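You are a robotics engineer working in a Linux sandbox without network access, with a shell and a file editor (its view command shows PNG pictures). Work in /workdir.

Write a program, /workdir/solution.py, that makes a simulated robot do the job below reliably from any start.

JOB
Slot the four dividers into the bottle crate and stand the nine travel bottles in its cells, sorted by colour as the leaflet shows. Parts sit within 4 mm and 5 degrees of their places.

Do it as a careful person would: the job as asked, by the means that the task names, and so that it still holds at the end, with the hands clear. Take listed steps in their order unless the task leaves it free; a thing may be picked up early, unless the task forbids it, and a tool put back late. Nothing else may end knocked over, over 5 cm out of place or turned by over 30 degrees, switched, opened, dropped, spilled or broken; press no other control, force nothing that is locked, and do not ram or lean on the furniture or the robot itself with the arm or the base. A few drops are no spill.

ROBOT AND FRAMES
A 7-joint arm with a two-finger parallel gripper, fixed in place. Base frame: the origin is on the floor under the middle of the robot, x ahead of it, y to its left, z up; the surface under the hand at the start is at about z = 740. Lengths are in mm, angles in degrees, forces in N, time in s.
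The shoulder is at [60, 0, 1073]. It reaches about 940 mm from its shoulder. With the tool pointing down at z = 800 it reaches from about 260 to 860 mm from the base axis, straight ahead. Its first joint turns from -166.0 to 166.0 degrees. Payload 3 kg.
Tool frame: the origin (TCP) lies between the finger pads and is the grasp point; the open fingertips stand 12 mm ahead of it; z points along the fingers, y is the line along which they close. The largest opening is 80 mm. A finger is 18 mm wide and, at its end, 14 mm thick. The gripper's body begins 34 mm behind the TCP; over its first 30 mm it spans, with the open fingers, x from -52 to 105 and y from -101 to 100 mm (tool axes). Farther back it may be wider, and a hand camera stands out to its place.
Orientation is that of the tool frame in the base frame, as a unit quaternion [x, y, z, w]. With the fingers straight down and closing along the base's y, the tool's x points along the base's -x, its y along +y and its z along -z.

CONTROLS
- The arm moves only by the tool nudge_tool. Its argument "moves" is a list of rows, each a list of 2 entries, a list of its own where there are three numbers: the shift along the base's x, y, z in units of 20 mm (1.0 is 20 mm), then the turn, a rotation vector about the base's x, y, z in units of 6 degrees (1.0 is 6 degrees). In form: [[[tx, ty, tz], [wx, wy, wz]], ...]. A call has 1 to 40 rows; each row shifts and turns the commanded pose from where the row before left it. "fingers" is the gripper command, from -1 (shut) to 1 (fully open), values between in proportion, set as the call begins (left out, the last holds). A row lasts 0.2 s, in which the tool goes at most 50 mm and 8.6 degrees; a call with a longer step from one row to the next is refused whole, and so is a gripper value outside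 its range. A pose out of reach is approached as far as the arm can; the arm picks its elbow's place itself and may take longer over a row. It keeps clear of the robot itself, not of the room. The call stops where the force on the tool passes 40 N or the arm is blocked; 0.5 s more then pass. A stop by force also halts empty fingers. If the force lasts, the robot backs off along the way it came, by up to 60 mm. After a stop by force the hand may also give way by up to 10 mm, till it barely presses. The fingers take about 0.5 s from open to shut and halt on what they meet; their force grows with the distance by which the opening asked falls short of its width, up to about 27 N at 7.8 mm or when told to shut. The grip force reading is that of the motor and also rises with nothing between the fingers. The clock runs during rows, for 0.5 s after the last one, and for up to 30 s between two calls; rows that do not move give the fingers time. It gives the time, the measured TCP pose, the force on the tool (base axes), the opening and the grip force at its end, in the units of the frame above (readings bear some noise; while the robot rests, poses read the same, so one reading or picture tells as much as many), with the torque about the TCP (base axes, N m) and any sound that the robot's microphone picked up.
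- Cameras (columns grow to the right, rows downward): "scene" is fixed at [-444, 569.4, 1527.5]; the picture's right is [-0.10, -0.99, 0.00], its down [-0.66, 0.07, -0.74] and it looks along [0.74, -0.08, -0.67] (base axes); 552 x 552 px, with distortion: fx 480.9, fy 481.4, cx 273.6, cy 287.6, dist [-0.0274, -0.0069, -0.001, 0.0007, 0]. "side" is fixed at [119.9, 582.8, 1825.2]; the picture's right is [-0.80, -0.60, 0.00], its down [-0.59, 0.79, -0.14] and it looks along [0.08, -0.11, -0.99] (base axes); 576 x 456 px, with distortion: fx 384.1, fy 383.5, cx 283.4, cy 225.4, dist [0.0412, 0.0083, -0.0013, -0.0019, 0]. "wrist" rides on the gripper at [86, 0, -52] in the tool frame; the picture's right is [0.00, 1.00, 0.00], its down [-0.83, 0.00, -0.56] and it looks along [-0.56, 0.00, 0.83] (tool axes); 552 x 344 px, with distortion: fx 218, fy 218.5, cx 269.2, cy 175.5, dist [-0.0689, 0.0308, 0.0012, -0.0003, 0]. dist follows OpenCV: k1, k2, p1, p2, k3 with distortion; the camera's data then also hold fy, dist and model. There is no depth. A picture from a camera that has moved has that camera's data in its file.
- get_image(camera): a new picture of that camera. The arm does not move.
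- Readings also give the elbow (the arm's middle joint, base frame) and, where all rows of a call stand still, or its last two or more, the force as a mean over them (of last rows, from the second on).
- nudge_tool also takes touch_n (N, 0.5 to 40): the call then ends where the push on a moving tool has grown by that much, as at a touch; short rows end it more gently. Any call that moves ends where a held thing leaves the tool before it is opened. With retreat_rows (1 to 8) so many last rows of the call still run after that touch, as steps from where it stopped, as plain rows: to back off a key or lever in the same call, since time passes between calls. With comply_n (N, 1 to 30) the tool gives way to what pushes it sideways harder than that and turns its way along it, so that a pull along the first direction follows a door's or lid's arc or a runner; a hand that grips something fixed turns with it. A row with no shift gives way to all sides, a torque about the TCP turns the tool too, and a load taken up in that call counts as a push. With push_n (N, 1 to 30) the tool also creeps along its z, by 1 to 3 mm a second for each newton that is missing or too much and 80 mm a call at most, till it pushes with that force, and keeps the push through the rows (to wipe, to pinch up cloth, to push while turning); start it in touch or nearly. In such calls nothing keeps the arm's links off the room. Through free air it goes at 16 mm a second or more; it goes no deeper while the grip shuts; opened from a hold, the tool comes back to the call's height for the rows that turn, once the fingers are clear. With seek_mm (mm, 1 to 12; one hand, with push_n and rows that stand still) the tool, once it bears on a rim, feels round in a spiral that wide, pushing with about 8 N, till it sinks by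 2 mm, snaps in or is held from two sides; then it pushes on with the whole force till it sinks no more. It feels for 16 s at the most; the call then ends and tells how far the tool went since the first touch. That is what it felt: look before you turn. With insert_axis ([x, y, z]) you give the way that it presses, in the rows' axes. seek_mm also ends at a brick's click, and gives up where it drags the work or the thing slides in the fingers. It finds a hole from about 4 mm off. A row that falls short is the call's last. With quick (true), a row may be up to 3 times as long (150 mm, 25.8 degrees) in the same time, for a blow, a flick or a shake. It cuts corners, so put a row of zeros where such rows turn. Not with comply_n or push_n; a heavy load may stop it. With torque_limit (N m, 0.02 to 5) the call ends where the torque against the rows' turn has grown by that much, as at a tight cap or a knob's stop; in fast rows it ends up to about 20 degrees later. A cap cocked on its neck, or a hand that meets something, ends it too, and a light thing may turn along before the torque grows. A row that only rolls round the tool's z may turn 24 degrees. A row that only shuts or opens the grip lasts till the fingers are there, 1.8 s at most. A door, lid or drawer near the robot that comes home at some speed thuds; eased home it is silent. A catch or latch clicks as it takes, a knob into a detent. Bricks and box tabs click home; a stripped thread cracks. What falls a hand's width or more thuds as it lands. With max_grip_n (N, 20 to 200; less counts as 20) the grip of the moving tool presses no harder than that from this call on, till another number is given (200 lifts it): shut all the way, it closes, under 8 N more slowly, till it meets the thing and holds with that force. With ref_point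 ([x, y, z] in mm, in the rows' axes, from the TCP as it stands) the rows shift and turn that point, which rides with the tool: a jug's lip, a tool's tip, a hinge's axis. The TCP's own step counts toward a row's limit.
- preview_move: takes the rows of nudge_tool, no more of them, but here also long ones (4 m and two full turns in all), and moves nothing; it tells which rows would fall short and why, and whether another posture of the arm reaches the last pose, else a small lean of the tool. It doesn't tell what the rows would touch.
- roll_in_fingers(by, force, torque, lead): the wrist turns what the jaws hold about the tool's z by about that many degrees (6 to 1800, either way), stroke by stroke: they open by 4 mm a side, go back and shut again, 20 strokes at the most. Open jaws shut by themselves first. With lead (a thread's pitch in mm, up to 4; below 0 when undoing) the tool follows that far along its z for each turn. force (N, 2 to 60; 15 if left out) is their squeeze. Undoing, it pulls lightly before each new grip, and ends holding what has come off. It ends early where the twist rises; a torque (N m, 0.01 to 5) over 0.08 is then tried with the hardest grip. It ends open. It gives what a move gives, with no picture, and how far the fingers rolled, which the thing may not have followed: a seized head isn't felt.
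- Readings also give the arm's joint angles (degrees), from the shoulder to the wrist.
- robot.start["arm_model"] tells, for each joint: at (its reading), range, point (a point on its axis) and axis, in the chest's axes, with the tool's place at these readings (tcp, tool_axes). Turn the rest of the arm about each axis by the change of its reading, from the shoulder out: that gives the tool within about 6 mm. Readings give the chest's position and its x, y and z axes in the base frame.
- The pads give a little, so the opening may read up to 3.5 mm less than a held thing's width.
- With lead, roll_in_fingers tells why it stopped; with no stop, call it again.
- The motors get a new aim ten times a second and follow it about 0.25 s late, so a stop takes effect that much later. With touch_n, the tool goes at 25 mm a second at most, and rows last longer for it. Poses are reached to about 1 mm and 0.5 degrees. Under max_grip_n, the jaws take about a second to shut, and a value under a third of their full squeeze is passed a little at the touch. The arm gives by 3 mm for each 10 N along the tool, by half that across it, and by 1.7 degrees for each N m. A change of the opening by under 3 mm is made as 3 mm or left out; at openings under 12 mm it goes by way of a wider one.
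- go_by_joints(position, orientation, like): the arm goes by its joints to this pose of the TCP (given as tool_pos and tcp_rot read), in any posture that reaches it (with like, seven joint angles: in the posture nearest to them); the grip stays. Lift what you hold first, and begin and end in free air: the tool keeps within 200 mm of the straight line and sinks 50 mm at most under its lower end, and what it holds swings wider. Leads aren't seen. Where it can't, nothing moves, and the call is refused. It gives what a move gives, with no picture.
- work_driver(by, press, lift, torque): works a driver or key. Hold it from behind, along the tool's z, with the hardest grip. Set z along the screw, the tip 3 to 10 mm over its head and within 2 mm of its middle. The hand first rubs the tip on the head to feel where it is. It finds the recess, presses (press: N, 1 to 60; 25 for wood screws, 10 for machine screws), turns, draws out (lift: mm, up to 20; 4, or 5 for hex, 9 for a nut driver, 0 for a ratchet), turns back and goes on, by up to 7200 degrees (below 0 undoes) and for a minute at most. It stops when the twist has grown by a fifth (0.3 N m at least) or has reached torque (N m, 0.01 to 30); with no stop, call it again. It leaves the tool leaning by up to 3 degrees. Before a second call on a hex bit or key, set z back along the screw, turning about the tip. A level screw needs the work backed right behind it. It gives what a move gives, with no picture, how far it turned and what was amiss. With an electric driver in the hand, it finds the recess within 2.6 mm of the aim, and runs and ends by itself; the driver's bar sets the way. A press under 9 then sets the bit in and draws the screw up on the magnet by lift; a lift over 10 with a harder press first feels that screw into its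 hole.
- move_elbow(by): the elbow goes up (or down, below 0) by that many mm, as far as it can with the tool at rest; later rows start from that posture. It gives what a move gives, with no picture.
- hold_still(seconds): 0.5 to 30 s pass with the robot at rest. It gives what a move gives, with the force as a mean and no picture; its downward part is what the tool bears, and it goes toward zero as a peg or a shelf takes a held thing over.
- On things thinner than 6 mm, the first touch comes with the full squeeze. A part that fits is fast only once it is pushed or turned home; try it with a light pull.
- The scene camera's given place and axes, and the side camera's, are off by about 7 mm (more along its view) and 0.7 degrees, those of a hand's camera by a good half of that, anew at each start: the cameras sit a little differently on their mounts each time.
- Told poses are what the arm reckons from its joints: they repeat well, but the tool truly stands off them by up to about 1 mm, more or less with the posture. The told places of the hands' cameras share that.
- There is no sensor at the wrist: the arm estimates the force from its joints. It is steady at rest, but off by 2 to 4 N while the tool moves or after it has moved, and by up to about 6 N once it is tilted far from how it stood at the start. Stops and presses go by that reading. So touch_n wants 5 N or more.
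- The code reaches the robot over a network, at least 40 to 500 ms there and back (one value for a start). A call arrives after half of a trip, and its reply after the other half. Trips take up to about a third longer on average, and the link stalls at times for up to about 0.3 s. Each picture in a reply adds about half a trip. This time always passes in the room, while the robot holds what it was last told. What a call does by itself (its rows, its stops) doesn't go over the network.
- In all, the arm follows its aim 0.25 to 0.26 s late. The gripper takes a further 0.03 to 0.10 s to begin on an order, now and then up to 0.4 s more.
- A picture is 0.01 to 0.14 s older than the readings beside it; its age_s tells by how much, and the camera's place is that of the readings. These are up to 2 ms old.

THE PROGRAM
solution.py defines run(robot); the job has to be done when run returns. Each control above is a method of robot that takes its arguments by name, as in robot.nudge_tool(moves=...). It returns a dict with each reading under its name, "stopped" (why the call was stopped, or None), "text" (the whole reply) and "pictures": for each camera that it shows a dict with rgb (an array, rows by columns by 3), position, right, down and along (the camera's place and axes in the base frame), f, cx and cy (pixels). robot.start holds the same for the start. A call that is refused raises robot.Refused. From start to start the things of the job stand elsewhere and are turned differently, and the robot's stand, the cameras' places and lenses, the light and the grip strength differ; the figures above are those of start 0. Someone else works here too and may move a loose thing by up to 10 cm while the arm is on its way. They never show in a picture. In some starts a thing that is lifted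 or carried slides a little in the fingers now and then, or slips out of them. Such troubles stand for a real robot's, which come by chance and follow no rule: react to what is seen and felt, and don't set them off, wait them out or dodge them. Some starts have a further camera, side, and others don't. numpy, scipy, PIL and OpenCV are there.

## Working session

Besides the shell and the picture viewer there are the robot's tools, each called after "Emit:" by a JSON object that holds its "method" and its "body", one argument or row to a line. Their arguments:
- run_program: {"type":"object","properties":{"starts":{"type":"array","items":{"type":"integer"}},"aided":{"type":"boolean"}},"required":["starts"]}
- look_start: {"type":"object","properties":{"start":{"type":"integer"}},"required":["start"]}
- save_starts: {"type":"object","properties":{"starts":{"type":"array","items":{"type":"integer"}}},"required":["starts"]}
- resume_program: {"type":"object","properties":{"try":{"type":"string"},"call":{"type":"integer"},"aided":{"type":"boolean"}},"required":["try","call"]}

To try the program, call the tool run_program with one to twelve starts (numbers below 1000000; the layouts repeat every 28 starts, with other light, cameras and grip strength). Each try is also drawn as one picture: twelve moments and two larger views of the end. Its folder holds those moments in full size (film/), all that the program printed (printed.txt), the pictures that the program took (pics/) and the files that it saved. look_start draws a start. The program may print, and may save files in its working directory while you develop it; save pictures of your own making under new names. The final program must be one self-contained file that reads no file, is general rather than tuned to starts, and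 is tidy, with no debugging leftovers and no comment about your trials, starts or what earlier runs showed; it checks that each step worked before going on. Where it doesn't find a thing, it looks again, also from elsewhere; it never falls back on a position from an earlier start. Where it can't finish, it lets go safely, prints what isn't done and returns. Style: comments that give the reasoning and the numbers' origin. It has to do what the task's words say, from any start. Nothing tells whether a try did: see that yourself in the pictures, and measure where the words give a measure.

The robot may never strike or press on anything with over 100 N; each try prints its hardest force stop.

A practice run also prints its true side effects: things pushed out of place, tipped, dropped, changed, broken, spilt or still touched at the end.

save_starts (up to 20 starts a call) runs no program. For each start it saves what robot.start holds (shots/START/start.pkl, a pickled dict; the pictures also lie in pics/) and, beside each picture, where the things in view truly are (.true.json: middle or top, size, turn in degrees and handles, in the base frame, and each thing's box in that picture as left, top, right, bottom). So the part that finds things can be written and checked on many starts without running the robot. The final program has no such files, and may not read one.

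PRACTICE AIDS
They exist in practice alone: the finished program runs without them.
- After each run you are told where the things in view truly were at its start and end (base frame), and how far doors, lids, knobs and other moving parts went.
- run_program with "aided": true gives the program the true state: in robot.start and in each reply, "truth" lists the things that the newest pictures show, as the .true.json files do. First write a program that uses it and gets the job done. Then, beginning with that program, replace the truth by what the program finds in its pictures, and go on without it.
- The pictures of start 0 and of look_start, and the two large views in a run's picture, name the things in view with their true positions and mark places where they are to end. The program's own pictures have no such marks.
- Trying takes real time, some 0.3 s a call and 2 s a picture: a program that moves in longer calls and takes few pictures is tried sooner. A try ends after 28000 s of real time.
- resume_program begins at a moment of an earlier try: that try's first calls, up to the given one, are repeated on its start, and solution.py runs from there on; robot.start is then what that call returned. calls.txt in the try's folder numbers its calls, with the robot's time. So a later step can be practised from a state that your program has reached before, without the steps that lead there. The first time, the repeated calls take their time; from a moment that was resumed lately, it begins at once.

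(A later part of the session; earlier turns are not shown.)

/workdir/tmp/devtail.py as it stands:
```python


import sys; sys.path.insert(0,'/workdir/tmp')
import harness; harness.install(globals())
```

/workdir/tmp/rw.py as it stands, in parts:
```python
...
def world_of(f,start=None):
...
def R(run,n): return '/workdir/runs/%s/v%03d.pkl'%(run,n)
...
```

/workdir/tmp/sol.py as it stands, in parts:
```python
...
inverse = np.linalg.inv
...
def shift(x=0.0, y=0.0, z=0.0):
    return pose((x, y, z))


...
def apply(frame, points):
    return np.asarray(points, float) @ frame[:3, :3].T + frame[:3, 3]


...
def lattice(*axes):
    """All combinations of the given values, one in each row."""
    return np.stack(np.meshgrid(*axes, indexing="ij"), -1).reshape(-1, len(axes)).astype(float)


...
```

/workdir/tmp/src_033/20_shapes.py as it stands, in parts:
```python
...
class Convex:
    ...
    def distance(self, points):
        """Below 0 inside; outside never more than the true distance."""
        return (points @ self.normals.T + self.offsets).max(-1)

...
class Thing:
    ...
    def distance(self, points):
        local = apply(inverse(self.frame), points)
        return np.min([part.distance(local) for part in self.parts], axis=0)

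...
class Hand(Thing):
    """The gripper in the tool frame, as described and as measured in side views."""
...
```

View /workdir/tmp/a.png

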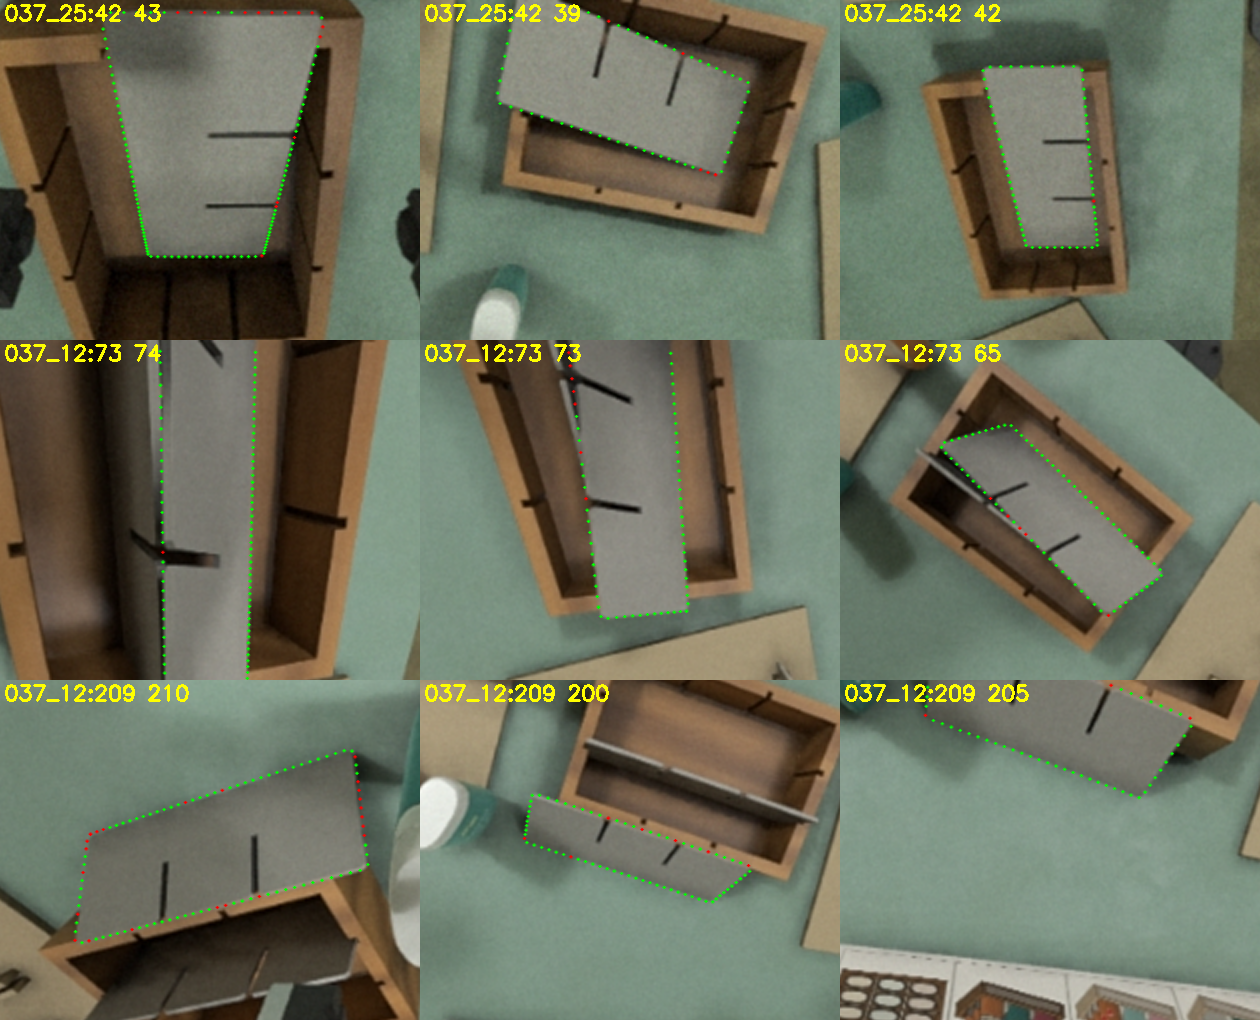

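```bash
cd /workdir/tmp && cat > a44.py <<'EOF'
from rw import *
w,d=world_of(R('037_start25',43))
p=[q for q in w.loose if isinstance(q,Divider) and not q.stands][0]
t=[t for t in d['truth'] if 'crate' in t['name']]; print(t, w.crate.position)
tool=d['tool']; C=inverse(w.crate.frame)
tool=tool@shift(z=60); print((C@tool).round(2))
T=tool.copy(); T[:3,3]=[379.7,410.5,808.0]; print('touch',(C@T)[:3,3], (inverse(tool)@T)[:3,3])
for op in (80,76,72.8,70):
    h=Hand(T,op); print(op,w.crate.distance(h.skin).min().round(1),h.distance(p.skin).min().round(1))
print('tips',apply(C@T,lattice((-9,9),(-54,-40,40,54),[12])).round(1))
print('plate corners',apply(C@p.frame,lattice((-94,94),[0],(0,-70))).round(1))
EOF
python3 a44.py; grep -n "def finger_parts" -A14 ../src/20_shapes.py; grep -n "class Crate" -A14 ../src/20_shapes.py; grep -h -B1 -A1 "passed its limit" ../runs/037_start25/trace.txt | cut -c1-60,130-220; echo; sed -n '/c159 PRINT INJECT/,/c343 PRINT/p' ../runs/037_start12/trace.txt | grep -v "crate@" | cut -c1-190
```

```text
[{'name': 'bottle crate', 'centre': [322.0, 491.0, 767.0], 'size': [202.0, 139.0, 54.0], 'yaw': -45.0, 'tilt': 0, 'foot_top_z': [740.0, 794.0]}] [322.34 492.95 740.07]
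[[  0.99  -0.07   0.13  97.28]
 [ -0.07  -1.    -0.   -17.53]
 [  0.13  -0.01  -0.99  74.96]
 [  0.     0.     0.     1.  ]]
touch [ 98.87 -17.7   67.93] [0.65 0.09 7.17]
80 0.6 5.5
76 0.6 3.5
72.8 0.6 2.0
70 0.6 0.5
tips [[ 95.4  36.8  55.1]
 [ 94.4  22.8  55.1]
 [ 88.7 -57.   54.6]
 [ 87.7 -71.   54.6]
 [113.2  35.5  57.5]
 [112.2  21.5  57.4]
 [106.5 -58.3  57. ]
 [105.5 -72.3  56.9]]
plate corners [[-74.6 -38.7  11.6]
 [-69.3  31.1  12.1]
 [106.  -52.9  62.1]
 [111.3  16.9  62.6]]
312:def finger_parts(opening):
313-    inner = opening / 2
314-    tip = lattice(both(9), (inner, inner + 14), (-7, 12))
315-    root = np.vstack([lattice(both(9), (inner + 7, inner + 15), [-7]),
316-                      lattice(both(10.5), (inner + 12, inner + 27), (-34, -22))])
317-    return tuple(Convex(corners * [1, side, 1]) for corners in (tip, root) for side in (-1, 1))
318-
319-
320-class Hand(Thing):
321-    """The gripper in the tool frame, as described and as measured in side views."""
322-
323-    WIDEST = 80.0
324-    CAMERA = (86, 0, -52)
325-    HOUSING = box(both(21), both(101), (-112, -34))
326-    REST = (box((-53, -21), both(22), (-84, -44)),       # the box on the housing's back
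165:class Crate(Thing):
166-    """The crate; its frame lies in the middle of its underside, with the label toward -y.
167-
168-    All sizes were measured in pictures. The grooves lie half a pitch to either side of the
169-    middle, and the cells a whole pitch apart.
170-    """
171-
172-    HALF_X, HALF_Y, HEIGHT, WALL, FLOOR = 100.8, 69.3, 54.0, 10.8, 9.0
173-    PITCH_X, PITCH_Y, GROOVE_WIDTH = 61.0, 40.0, 4.4
174-    OUTSIDE = box(both(HALF_X), both(HALF_Y), (0, HEIGHT))
175-    parts = (box((HALF_X - WALL, HALF_X), both(HALF_Y), (0, HEIGHT)),
176-             box((-HALF_X, WALL - HALF_X), both(HALF_Y), (0, HEIGHT)),
177-             box(both(HALF_X), (HALF_Y - WALL, HALF_Y), (0, HEIGHT)),
178-             box(both(HALF_X), (-HALF_Y, WALL - HALF_Y), (0, HEIGHT)),
179-             box(both(HALF_X), both(HALF_Y), (0, FLOOR)))
 205  269 c138    ! nudge_tool stopped in row 1: TOUCH [] [3
 206  272 c140    ! nudge_tool stopped in row 1: the force ostop) [] [379.8, 410.4, 807.7] [0.6, 0.2, 2.4] [-0.05, 0.19, -0.32] 72.8
 206  272 c140    grip 72.8 [0.6 0.2 2.4]
--
 511  581 c383    ! nudge_tool stopped in row 1: TOUCH [] [3
 513  584 c385    ! nudge_tool stopped in row 1: the force ostop) [] [386.1, 410.8, 807.7] [1.3, -0.3, 1.9] [-0.18, -0.05, -0.43] 73.9
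 513  584 c385    grip 73.9 [ 1.3 -0.3  1.9]
--
 604  684 c434    ! nudge_tool stopped in row 1: TOUCH [] [3
 605  686 c436    ! nudge_tool stopped in row 1: the force ostop) [] [385.8, 412.1, 808.0] [1.8, -1.4, 2.7] [-0.12, 0.26, -0.41] 75.3
 605  686 c436    grip 75.3 [ 1.8 -1.4  2.7]
--
1260 1295 c713    ! nudge_tool stopped in row 1: TOUCH [] [3
1262 1298 c715    ! nudge_tool stopped in row 1: the force ostop) [] [361.6, 434.4, 807.7] [1.5, -0.9, 1.8] [-0.15, 0.0, -0.47] 1.4
1262 1298 c715    grip 1.4 [ 1.5 -0.9  1.8]
--
1923 1928 c1027    ! nudge_tool stopped in row 1: TOUCH [] [
1925 1930 c1029    ! nudge_tool stopped in row 1: the force  stop) [] [379.9, 423.4, 810.5] [1.3, -1.3, 2.9] [0.01, 0.09, -0.41] 69.2
1925 1930 c1029    grip 69.2 [ 1.3 -1.3  2.9]

 170  234 c159 PRINT INJECT over
 171  235 c160 PRINT Looking again: injected.
 171  235 c160 survey from v55
 209  271 c198 surveyed to v73 {} [-49. -27.  -5.  17.  39.  61.] table 739.6 boards 2 True [('long', 48)]
 218  271 c198 MOVE ('long', -1) long [444. 217. 821.] tilt 47 grip [ 82.   0. -14.] w 3 open 32 lean 20/19 -> None [600. 140. 811.] tilt 0 d1
 226  301 c202    fit v73 0.90 d [ 0.1  0.2 -0.4 -0.1 -0.  -0.1] long@[419.4 226.8 796.9] tilt47.6 err[-2.2  0.6  0.1] yaw-0.2 ttilt47
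 226  301 c202    fit v73 0.90 d [-0.  -0.  -0.1 -0.1  0.  -0. ] long@[419.4 226.8 796.8] tilt47.5 err[-2.3  0.5  0. ] yaw-0.2 ttilt47
 229  310 c205    fit v74 0.96 d [ 0.  -0.2 -0.1  0.1  0.1 -0. ] long@[419.5 226.7 796.7] tilt47.6 err[-2.3  0.4  0. ] yaw-0.1 ttilt47
 229  310 c205    fit v74 0.99 d [-0.  0.  0. -0.  0. -0.] long@[419.5 226.7 796.7] tilt47.6 err[-2.4  0.4  0.1] yaw-0.1 ttilt47
 232  315 c208    grip 7.5 [-9.7 -0.4 10.8]
 233  317 c209 PRINT Looking again: the fingers missed the long divider.
 233  317 c209 survey from v75
 269  353 c247 surveyed to v93 {} [-49. -27.  -5.  17.  39.  61.] table 739.6 boards 2 True [('long', 50)]
 280  353 c247 MOVE ('long', -1) long [445. 218. 819.] tilt 50 grip [ 82.   0. -14.] w 3 open 34 lean 23/0 -> None [600. 140. 811.] tilt 0 d1
 287  382 c251    fit v93 0.93 d [ 0.1  0.1 -0.3 -0.1  0.1  0. ] long@[419.7 228.3 795.9] tilt49.9 err[-1.7  0.3  0.3] yaw0.3 ttilt50
 287  382 c251    fit v93 0.93 d [-0.  -0.  -0.1 -0.1  0.  -0. ] long@[419.7 228.3 795.8] tilt49.9 err[-1.7  0.2  0.2] yaw0.3 ttilt50
 290  390 c254    fit v94 0.96 d [-0.  -0.1 -0.2  0.1 -0.  -0.2] long@[419.6 228.3 795.8] tilt50.0 err[-1.7  0.2  0.1] yaw0.2 ttilt50
 290  390 c254    fit v94 0.96 d [-0.2  0.   0.1 -0.   0.   0. ] long@[419.6 228.1 795.7] tilt50.0 err[-2.   0.2  0.1] yaw0.2 ttilt50
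 292  396 c257    grip 11.2 [-3.3 -1.5  6. ]
 293  398 c258 PRINT Looking again: the fingers missed the long divider.
 293  398 c258 survey from v95
 330  434 c296 surveyed to v113 {} [-49. -27.  -5.  17.  39.  61.] table 739.6 boards 2 True [('long', 44)]
 334  434 c296 MOVE ('long', -1) long [449. 215. 824.] tilt 44 grip [ 50.   0. -10.] w 3 open 17 lean 33/0 -> ('long', -1) [407. 219. 819.] tilt 0 d0
 340  460 c300    fit v113 0.90 d [ 2.1 -0.1 -0.8 -0.1 -0.   0. ] long@[427.2 229.  799.1] tilt44.2 err[-0.2 -0.7 -0.6] yaw-0.0 ttilt44
 340  460 c300    fit v113 0.90 d [ 0.1 -0.  -0.1 -0.  -0.   0. ] long@[427.2 229.2 799. ] tilt44.1 err[-0.1 -0.7 -0.6] yaw-0.0 ttilt44
 343  469 c303    fit v114 0.93 d [-0.1  0.  -0.   0.1  0.1 -0.3] long@[427.  228.9 799.1] tilt44.2 err[-0.4 -0.6 -0.6] yaw-0.2 ttilt44
 343  469 c303    fit v114 0.96 d [-1.9  0.1  0.5 -0.   0.   0. ] long@[426.9 226.9 798.9] tilt44.2 err[-2.3 -0.5 -0.2] yaw-0.1 ttilt44
 345  474 c306    grip 5.1 [ 0.9 -1.5  3.2]
 352  480 c310    held v115 0.77/76 d [-0.8 -0.5 -3.3 -0.  11.6  0.6] long@[ 407.5  216.1 1046.6] tilt11.8 err[-6.1 -4.6 10.6] yaw1.5 ttilt5
 360  491 c314    held v116 0.95/20 d [-7.8  0.4  1.7 -0.  -9.9 -0.5] long@[406.1 231.7 827. ] tilt10.0 err[7.1 0.  1.8] yaw0.3 ttilt12
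 363  494 c316    held v117 0.96/1 d [ 0.1  0.3  0.2  0.  -0.  -0.2] long@[405.5 219.4 833.8] tilt0.3 err[ 7.4 -0.4  0.9] yaw-0.1 ttilt2
 364  495 c318    held v118 0.96/1 d [ 0.1 -0.3  0.3 -0.  -0.   0. ] long@[405.8 218.9 834.9] tilt0.2 err[6.9 0.4 0.9] yaw-0.4 ttilt2
 366  496 c320    held v119 0.95/1 d [ 0.1  0.5  0.2  0.  -0.   0. ] long@[405.1 218.9 833.8] tilt0.2 err[6.9 0.1 0.8] yaw0.4 ttilt2
 368  499 c321    ! nudge_tool stopped in row 2: TOUCH [] [406.6, 262.6, 816.5] [-0.3, 1.5, 4.2] [-0.36, -0.02, -0.07] 2.4
 369  499 c322    held v120 0.91/62 d [-1.6  0.  -0.3  0.  15.1 -0.2] long@[404.9 216.6 804.1] tilt15.8 err[ 9.   0.3 -0.5] yaw0.5 ttilt16
 374  505 c325    held v121 0.84/2 d [-0.2  0.1 -0.1  0.   0.   0.1] long@[406.3 219.  835.1] tilt0.4 err[ 9.   0.  -0.9] yaw0.1 ttilt0
 375  506 c327    held v122 0.84/1 d [-0.9 -0.3 -0.2 -0.   0.  -0. ] long@[406.7 219.9 834.5] tilt0.3 err[ 9.9 -0.5 -0.4] yaw-0.4 ttilt0
 377  507 c329    held v123 0.85/1 d [ 0.2 -0.3  0.  -0.   0.   0. ] long@[405.3 219.5 834.7] tilt0.4 err[ 9.5 -0.  -0.4] yaw0.2 ttilt1
 378  508 c331    held v124 0.82/1 d [ 0.3 -0.1  0.1  0.  -0.   0. ] long@[406.5 218.2 835.1] tilt0.1 err[ 9.2 -0.3  0.1] yaw-0.3 ttilt0
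 379  510 c332    ! nudge_tool stopped in row 1: TOUCH [] [407.6, 259.3, 844.5] [0.2, -0.2, 1.8] [-0.04, -0.06, -0.05] 2.4
 381  510 c333    held v125 0.86/43 d [ 2.9  0.2 -1.8  0.   3.4  0. ] long@[406.5 214.2 824. ] tilt3.8 err[ 6.3 -0.4 -0.5] yaw-0.3 ttilt4
 384  513 c336    held v126 0.88/1 d [-0.3  0.  -0.1  0.   0.   0.1] long@[404.4 219.  835. ] tilt0.4 err[ 6.  -0.2  0. ] yaw0.1 ttilt0
 385  514 c338    held v127 0.89/1 d [ 0.3  0.1  0.  -0.   0.1 -0. ] long@[404.4 218.1 834.5] tilt0.2 err[ 6.1 -0.2 -0.5] yaw-0.5 ttilt0
 387  516 c340    held v128 0.90/1 d [ 0.6 -0.1  0.1 -0.   0.1 -0. ] long@[403.7 217.8 834.6] tilt0.3 err[ 5.8  0.4 -0.4] yaw0.5 ttilt0
 388  517 c341    ! nudge_tool stopped in row 1: TOUCH [] [405.3, 262.2, 849.3] [0.0, -0.2, 0.8] [-0.06, -0.05, 0.05] 2.4
 389  517 c342    held v129 0.84/28 d [-1.  -0.1 -0.2 -0.   0.1 -0.1] long@[404.3 218.7 826.6] tilt0.7 err[ 6.7 -0.1 -0.3] yaw0.6 ttilt1
 390  518 c343 PRINT Looking again: the long divider did not go down into its place.
```

```bash
cd /workdir && wc -l src/*.py && ls tmp | head -100 && cat tmp/INJECT && cat build.py
```

```text
    39 src/00_head.py
    85 src/10_geom.py
   338 src/20_shapes.py
   160 src/30_view.py
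   110 src/35_fit.py
   353 src/40_find.py
   162 src/50_arm.py
   500 src/60_plan.py
   211 src/70_world.py
   164 src/75_scout.py
   345 src/80_job.py
  2467 total
INJECT
INJECT.off
__pycache__
a.png
a1.py
a10.py
a11.py
a12.py
a13.py
a14.py
a15.py
a16.py
a17.py
a18.py
a19.py
a2.py
a20.py
a21.py
a22.py
a23.py
a24.py
a25.py
a3.py
a30.py
a31.py
a32.py
a33.py
a34.py
a35.py
a35_0.pkl
a35_1.pkl
a36.py
a37.py
a38.py
a39.py
a4.py
a42.py
a43.py
a44.py
a5.py
a6.py
a7.py
a8.py
a9.py
b.png
b1.py
b2.py
cols.py
cols2.py
crop.py
dev.py
devtail.py
e1.py
e2.py
e3.py
e4.py
e40.py
e41.py
e5.py
e6.py
ed.py
final_015.py
final_026.py
final_033.py
grid.py
harness.py
inhand.py
ins.py
mc.py
mc0.txt
mc1.txt
mc_2.png
mc_40.png
mc_48.png
mc_58.png
mc_76.png
mont.py
o1
o1.txt
o2
o2.txt
plan.py
prep.py
psim.py
pv.py
q1.png
q1.py
q2.py
q3.py
q4.py
q5.py
q6.py
run5.sh
rw.py
sc0.png
sc12.png
sc18.png
sc24.png
sc6.png
sheet.py
dict(which=[1,3,5,7],over=True)
import glob,sys
s=''.join(open(f).read() for f in sorted(glob.glob('/workdir/src/*.py')))
s=s.rstrip()+'\n'
open('/workdir/tmp/sol.py','w').write(s)
if len(sys.argv)>1:
    if sys.argv[1]=='dev': s+=open('/workdir/tmp/devtail.py').read()
    open('/workdir/solution.py','w').write(s)
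print(s.count('\n'),'lines')
```

```bash
cd /workdir && cat src/80_job.py
```

```text
# ---------------------------------------------------------------------------- the job

# For lowering a part: how far over its seat it first meets something, by how much its foot may
# then be off along and across it, and where to try next (x, y, yaw) if it lands on a rim.
Entry = namedtuple("Entry", "height play search")
GROOVE_SEARCH = ((0, 0, 0), *lattice([0], both(0.8), [0]), *lattice(both(1.2), (0, 0.8, -0.8), [0]),
                 *lattice([0], [0], both(0.5)), *lattice([0], both(1.6), [0]), *lattice(both(2.4), [0], [0]))
CELL_SEARCH = ((0, 0, 0), (0, 0, 0), (3, 0, 0), (-3, 0, 0), (0, 2.5, 0), (0, -2.5, 0))
ENTRIES = {"long": Entry(Crate.HEIGHT - Crate.FLOOR, (0.5, 0.4), GROOVE_SEARCH),    # grooves leave 0.7 mm a side
           "short": Entry(Divider.HEIGHT, (0.5, 0.4), GROOVE_SEARCH),
           **dict.fromkeys(COLOURS, Entry(Divider.HEIGHT, (1.5, 1.5), CELL_SEARCH))}    # cells leave 3 mm a side


class Job:
    """Looks, plans one move, makes it and checks it, till all places are filled."""

    STEPS = 60          # the job takes 13 moves, and up to 4 more for each fallen bottle
    OFF_CENTRE = 2.9    # the job's 4 mm, less twice the error of the measurement

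    def __init__(self, robot):
        self.arm, self.world = Arm(robot), World()
        self.planner = Planner(self.arm.model, self.world)
        self.scout = Scout(self.arm, self.world, self.planner)
        self.sure = False           # whether the world is known well enough to plan in it
        self.reseated = Counter()   # by place

    def refit(self, part, views):
        """Follow a resting part over the table. A few views do not tell its height and tilt well."""
        screens, racked = self.world.screens(part), isinstance(part, Divider) and part.stands
        freedom, about = (IN_RACK, None) if racked else (RESTING, pose(part.position))
        fit(part, views, screens, freedom, (12, 8, 5, 3, 2), about)
        still_there = fit(part.at(part.frame), views[-1:], screens, freedom, (2,), about) > 0.5
        if not still_there or racked and divider_quality(part, views, screens) < 0.2:
            raise Trouble(f"the {part.name} is no longer where it was")
        if part in self.world.loose:
            self.world.settle(part)

    def approach(self, move):
        """Look from aside, then from near, and bring the fingers to the part; tells whether the plan still held."""
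        world, arm, scout, part, grip = self.world, self.arm, self.scout, move.part, move.grip
        room, views = self.planner.room(part, tight=True), []
        scout.go_over(room.beside(room.empty_way(part.frame @ grip.frame)[1]))
        arm.set_fingers(move.opening)
        for stage in (1, 0):
            views.append(scout.look())
            world.watch(views[-1])
            self.refit(part, views)
            way = room.empty_way(part.frame @ grip.frame)
            # From aside a part is placed only to some 5 mm, so the last stretch is judged from near.
            if not (room.passes(way[1:], move.opening) if stage else room.admits(part, way[0], move.opening)):
                return False
            arm.move(way[stage + 1])
            scout.way_out = way[stage + 1:]
            # A fingertip may find the ground, or a rack's rail, a little early.
            if not arm.feel(way[stage]) and gap_between(arm.tool, way[0])[0] > 6:
                raise Trouble(f"the hand met something on its way to the {part.name}")
        return True

    def drag(self, move):
        arm = self.arm
        if arm.feel(shift(z=-12) @ arm.aim):
            raise Trouble(f"the fingers did not find the {move.part.name}")
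        arm.attempt(shift(*(move.goal.frame[:3, 3] - move.part.position)) @ arm.aim, pace=0.15, push_n=arm.TOUCH)
        self.scout.way_out = [shift(z=BACK_OFF) @ arm.aim]
        self.world.remove(move.part)
        self.sure = False

    def pick(self, move):
        world, arm, part, grip = self.world, self.arm, move.part, move.grip
        # A divider's edges are 3 mm thick, so the fingertips go well past them or else press on what it lies on.
        pressed = grip.width == Divider.HEIGHT and not arm.feel(arm.aim @ shift(z=10))
        if pressed:
            arm.attempt(*[arm.aim] * 4, push_n=arm.TOUCH)
        arm.grip()
        if not (arm.holding and grip.width - 7 < arm.opening < grip.width + 4):     # the pads give by 3.5 mm
            arm.set_fingers(move.opening)
            raise Trouble(f"the fingers missed the {part.name}")
        # The pads centre the part between them; along them it stays as the tool's real pose has met it.
        off = inverse(part.frame @ grip.frame) @ arm.tool
        held = grip.held @ shift(x=off[0, 3], z=off[2, 3]) @ turn(Y, rotation_vector(off)[1])
        if isinstance(part, Divider) and part.stands and world.on_board(part):
            world.racks.append(Rack(part))
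        world.remove(part)
        world.held, world.grip = part, grip._replace(held=held)
        self.planner.parked.discard(part)
        self.scout.way_out = self.planner.room().laden_way(arm.aim)[1:]
        arm.attempt(shift(z=25) @ arm.aim, pace=0.1)
        if arm.stopped:
            raise Trouble(arm.stopped)
        if pressed:     # the commanded pose has crept; in free air it is the measured one again
            arm.aim = arm.tool

    def aim_held(self, frame):
        """The pose to command so that the held part comes to a frame, allowing for the arm's present error."""
        return frame @ self.world.grip.held @ inverse(self.arm.tool) @ self.arm.aim

    def set_aside(self, goal):
        """Carry the held part to a free spot, low over the table if there is a way, and set it down by feel."""
        world, arm, scout, part = self.world, self.arm, self.scout, self.world.held
        room, tool = self.planner.room(tight=True), goal.frame @ world.grip.held
        shortcut = scout.way_out and room.shortcut(part, world.grip, shift(z=-25) @ arm.aim, tool)
        if shortcut:
            scout.way_out = []
            arm.move(shortcut[0], pace=0.3)
            for frame in shortcut[:0:-4][::-1]:
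                arm.travel(frame)
        else:
            scout.go_over(room.over(tool))
        scout.way_out = room.laden_way(tool)[1:]
        world.watch(scout.look())
        way = [tool] if shortcut else [scout.way_out[0], tool]
        if not arm.feel(*way) and gap_between(arm.tool, tool)[0] > 30:      # it may have slid down a little
            raise Trouble(f"the {part.name} met something on its way down")

    def carry(self, goal):
        """Bring the held part over its place; gives the goal, revised for how the part then lies in the fingers."""
        world, scout, part = self.world, self.scout, self.world.held
        scout.go_over(self.planner.room().over(goal.frame @ world.grip.held))
        view = scout.look_at_held()
        world.watch(view)
        if not world.follow_crate([view]) and view.sees(world.crate.rim)[1].mean() > 0.2:
            world.doubt(world.crate, "the crate")
        room = self.planner.room(tight=True)
        for other in self.planner.place_goals(goal.place):
            if gap_between(other.frame, goal.frame)[1] < 90 and room.can_leave(part, world.grip, other):
                scout.way_out = room.laden_way(other.frame @ world.grip.held)[1:]
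                self.arm.move(scout.way_out[-1])
                return other
        raise Trouble(f"the {part.name} has shifted in the fingers")

    def lower(self, goal):
        """Bring the held part down into its place, steering by pictures that show both it and the crate.

        The camera's errors then cancel. Where the part lands on a rim, it is lifted and tried a little to the side.
        """
        world, arm, part = self.world, self.arm, self.world.held
        entry, in_crate = ENTRIES[part.kind], inverse(world.crate.frame) @ goal.frame
        hover = entry.height + 6 - goal.drop
        # A part this near its seat is past all rims. Once it has slid in the fingers, its height is not known better.
        near = max(4.0, 12 - goal.drop)

        def target(height, offset=(0, 0, 0)):
            return shift(z=height) @ world.crate.frame @ in_crate @ upright(*offset[:2], 0, offset[2])

        def look():
            world.follow_crate([self.scout.look_at_held()])     # where bottles hide the crate, it stays as it was seen

        def foot_off(frame):
            return apply(inverse(frame) @ part.frame, part.foot) - part.foot

        if not arm.feel(*(target(height) @ world.grip.held for height in (90, hover + 12))):
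            raise Trouble(f"the {part.name} met something on its way down")
        # A touch turns a divider that is held far from its middle, so it is not tried for long.
        for offset in entry.search[:3 if abs(world.grip.held[0, 3]) > 30 else None]:
            for _ in range(4):
                arm.settle(self.aim_held(target(hover, offset)))
                look()
                if np.all(np.abs(foot_off(target(hover, offset))[:, :2]) < entry.play):
                    break
            seat = self.aim_held(target(0, offset))
            arm.feel(seat)
            if isinstance(part, Bottle) and gap_between(arm.tool, seat)[0] < near:
                return
            # A part that has slid down in the fingers is home before the hand is, and a
            # divider with one end on the rim swings in them with too little force to be felt.
            look()
            heights = foot_off(target(0))[:, 2]
            if heights.max() < near:
                return
            arm.move(shift(z=hover + 4 - heights.min()) @ arm.aim, pace=0.3)
        raise Trouble(f"the {part.name} did not go down into its place")

    def release(self):
        world, arm, part = self.world, self.arm, self.world.held
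        arm.set_fingers(world.grip.width + RELEASE)
        world.held = None
        world.loose.append(part)
        self.scout.way_out = self.planner.room().empty_way(arm.aim)[1:]
        arm.attempt(self.scout.way_out.pop(0), pace=0.3)

    def check_centring(self, places, views):
        """A cell has more play than the job allows: a bottle that stands too far to one side is to be set in again."""
        world = self.world
        for place in places:
            if place[0] in COLOURS and self.reseated[place] < 2:
                part, frame = world.placed[place], world.measure(place, views)
                if gap_between(frame, part.frame)[0] > self.OFF_CENTRE:
                    self.reseated[place] += 1
                    world.remove(part)
                    world.loose.append(part.at(frame))

    def check(self, part, goal):
        """See from near, and from higher up and aside, that a part has stayed where it was let go."""
        world, arm, scout = self.world, self.arm, self.scout
        part.frame = shift(z=-goal.drop) @ goal.frame
        arm.set_fingers(60)
        views = [scout.look()]
        scout.way_out.append(self.planner.room(tight=True).beside(scout.way_out[-1]))
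        scout.rise()
        views.append(scout.look())
        screens = world.screens(part)
        stayed = fit(part, views, screens, IN_PLACE, (10, 6, 4, 3, 2)) > 0.3
        # Edge-on, pictures hardly tell a divider's height and tilt, so in the crate it is also looked at face-on.
        if stayed and goal.place and isinstance(part, Divider):
            for view in scout.look_at_crate([(0 if part.kind == "long" else 90, 0)], 230):
                stayed = fit(part, [view], screens, IN_PLACE, (6, 4, 3, 2)) > 0.6
        if not stayed:
            raise Trouble(f"the {part.name} has not stayed where it was put")
        world.settle(part)
        if goal.place in world.placed:
            world.follow_crate(views)
            self.check_centring([goal.place], views)
        elif goal.place:
            raise Trouble(f"the {part.name} does not sit in its place")
        elif part.stands:
            self.planner.parked.add(part)

    def put(self, goal):
        part = self.world.held
        if goal.place:
            goal = self.carry(goal)
            self.lower(goal)
        else:
            self.set_aside(goal)
        self.release()
        self.check(part, goal)

    def make(self, move):
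        self.planner.failures.append((move.part.position, move.grip.frame))
        try:
            if not self.approach(move):
                return
            if not move.grip.width:
                return self.drag(move)
            self.pick(move)
        except Trouble:
            self.world.remove(move.part)    # it is searched for afresh, as it may have been seen wrongly
            raise
        # A divider does not stand by itself: one that is bound for the table stays in the hand, to be levelled there.
        if move.goal.place or isinstance(move.part, Bottle) or tilt_of(move.goal.frame) > 1:
            self.put(move.goal)
        self.planner.failures.pop()

    def let_go(self):
        """Set the held part down by feel on a free spot, however it lies in the fingers."""
        spots = self.planner.room().free_spots(self.arm.tool[:3, 3])
        if not spots:
            raise Trouble("the table has no free spot")
        _, x, y, azimuth = spots[0]
        over = pointing_down((x, y, self.world.table.height + CARRY), azimuth)
        self.scout.go_over(over)
        self.arm.feel(shift(z=20 - CARRY) @ over)
        self.world.held.frame = self.arm.tool @ inverse(self.world.grip.held)
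        self.release()

    def level_held(self, goal):
        """Stand the held divider on the table, where it settles level in the loosened fingers, and grip it anew."""
        arm, part = self.arm, self.world.held
        self.set_aside(goal)
        arm.set_fingers(12)
        part.frame = shift(z=-goal.drop) @ goal.frame
        grip = plain_grip(part.kind, self.world.grip)
        arm.move(part.frame @ grip.frame, pace=0.15)
        self.pick(Move(0, part, grip, 12, goal))

    def go_on_with_held(self, place, setbacks):
        """Try the place with the part that is still in the hand, with a divider once it is levelled.

        A bottle that fails twice more is put aside, to be gripped anew.
        """
        divider = isinstance(self.world.held, Divider)
        goal = setbacks <= 4 and self.planner.goal_for_held(place if setbacks <= 2 and not divider else None)
        if goal and divider:
            self.level_held(goal)
            goal = self.planner.goal_for_held(place)
        if not goal or divider and not goal.place:
            self.let_go()
            raise Trouble("a part had to be set down")
        self.put(goal)

    def inspect(self):
        """A close look at the bottles in the crate; tells whether all places are then well filled."""
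        world, filled = self.world, len(self.world.placed)
        views = self.scout.look_at_crate(((0, 25), (-60, 0), (60, 15)), CARRY - 40)
        world.follow_crate(views)
        world.review(views)
        if len(world.placed) < filled:
            raise Trouble("a bottle is not seen in its place")
        self.check_centring(list(world.placed), views)
        return not world.undone()

    def reorient(self):
        """Survey the table. A bottle that is found to have fallen into its cell may stand anywhere in it."""
        world, undone = self.world, self.world.undone()
        self.scout.survey()
        self.sure = True
        if not world.held and any(place in world.placed and place[0] in COLOURS for place in undone):
            self.inspect()

    def work(self):
        world, setbacks = self.world, 0
        fruitless = Counter()       # by kind: how often no move was found
        for _ in range(self.STEPS):
            try:
                if not self.sure:
                    self.reorient()
                if not world.undone() and self.inspect():
                    return
                # A bottle that cannot be had may come to light once the others are out of the way.
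                place = min(world.undone(), key=lambda place: place[0] in COLOURS and fruitless[place[0]] // 2)
                if fruitless[place[0]] >= 4:
                    return
                if world.held:
                    self.go_on_with_held(place, setbacks)
                    continue
                move, setbacks = self.planner.choose(place), 0
                if not move:
                    fruitless[place[0]] += 1
                    raise Trouble(f"no way was found to fetch a {place[0]} part")
                self.make(move)
            except (Trouble, self.arm.robot.Refused) as trouble:
                print(f"Looking again: {trouble}.")
                self.sure, setbacks = False, setbacks + 1
                if not self.arm.holding:
                    world.held = None
                if setbacks > 8:
                    return

    def finish(self):
        """Leave the hand empty and clear of everything."""
        try:
            if self.world.held:
                self.let_go()
            self.scout.rise()
        except (Trouble, self.arm.robot.Refused) as trouble:
            print(f"The hand could not be cleared: {trouble}.")


def run(robot):
    job = Job(robot)
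    job.work()
    job.finish()
    undone = [kind + (" divider" if kind in DIVIDERS else " bottle") for kind, _ in job.world.undone()]
    if undone:
        print(f"Not in place: {', '.join(undone)}.")
```

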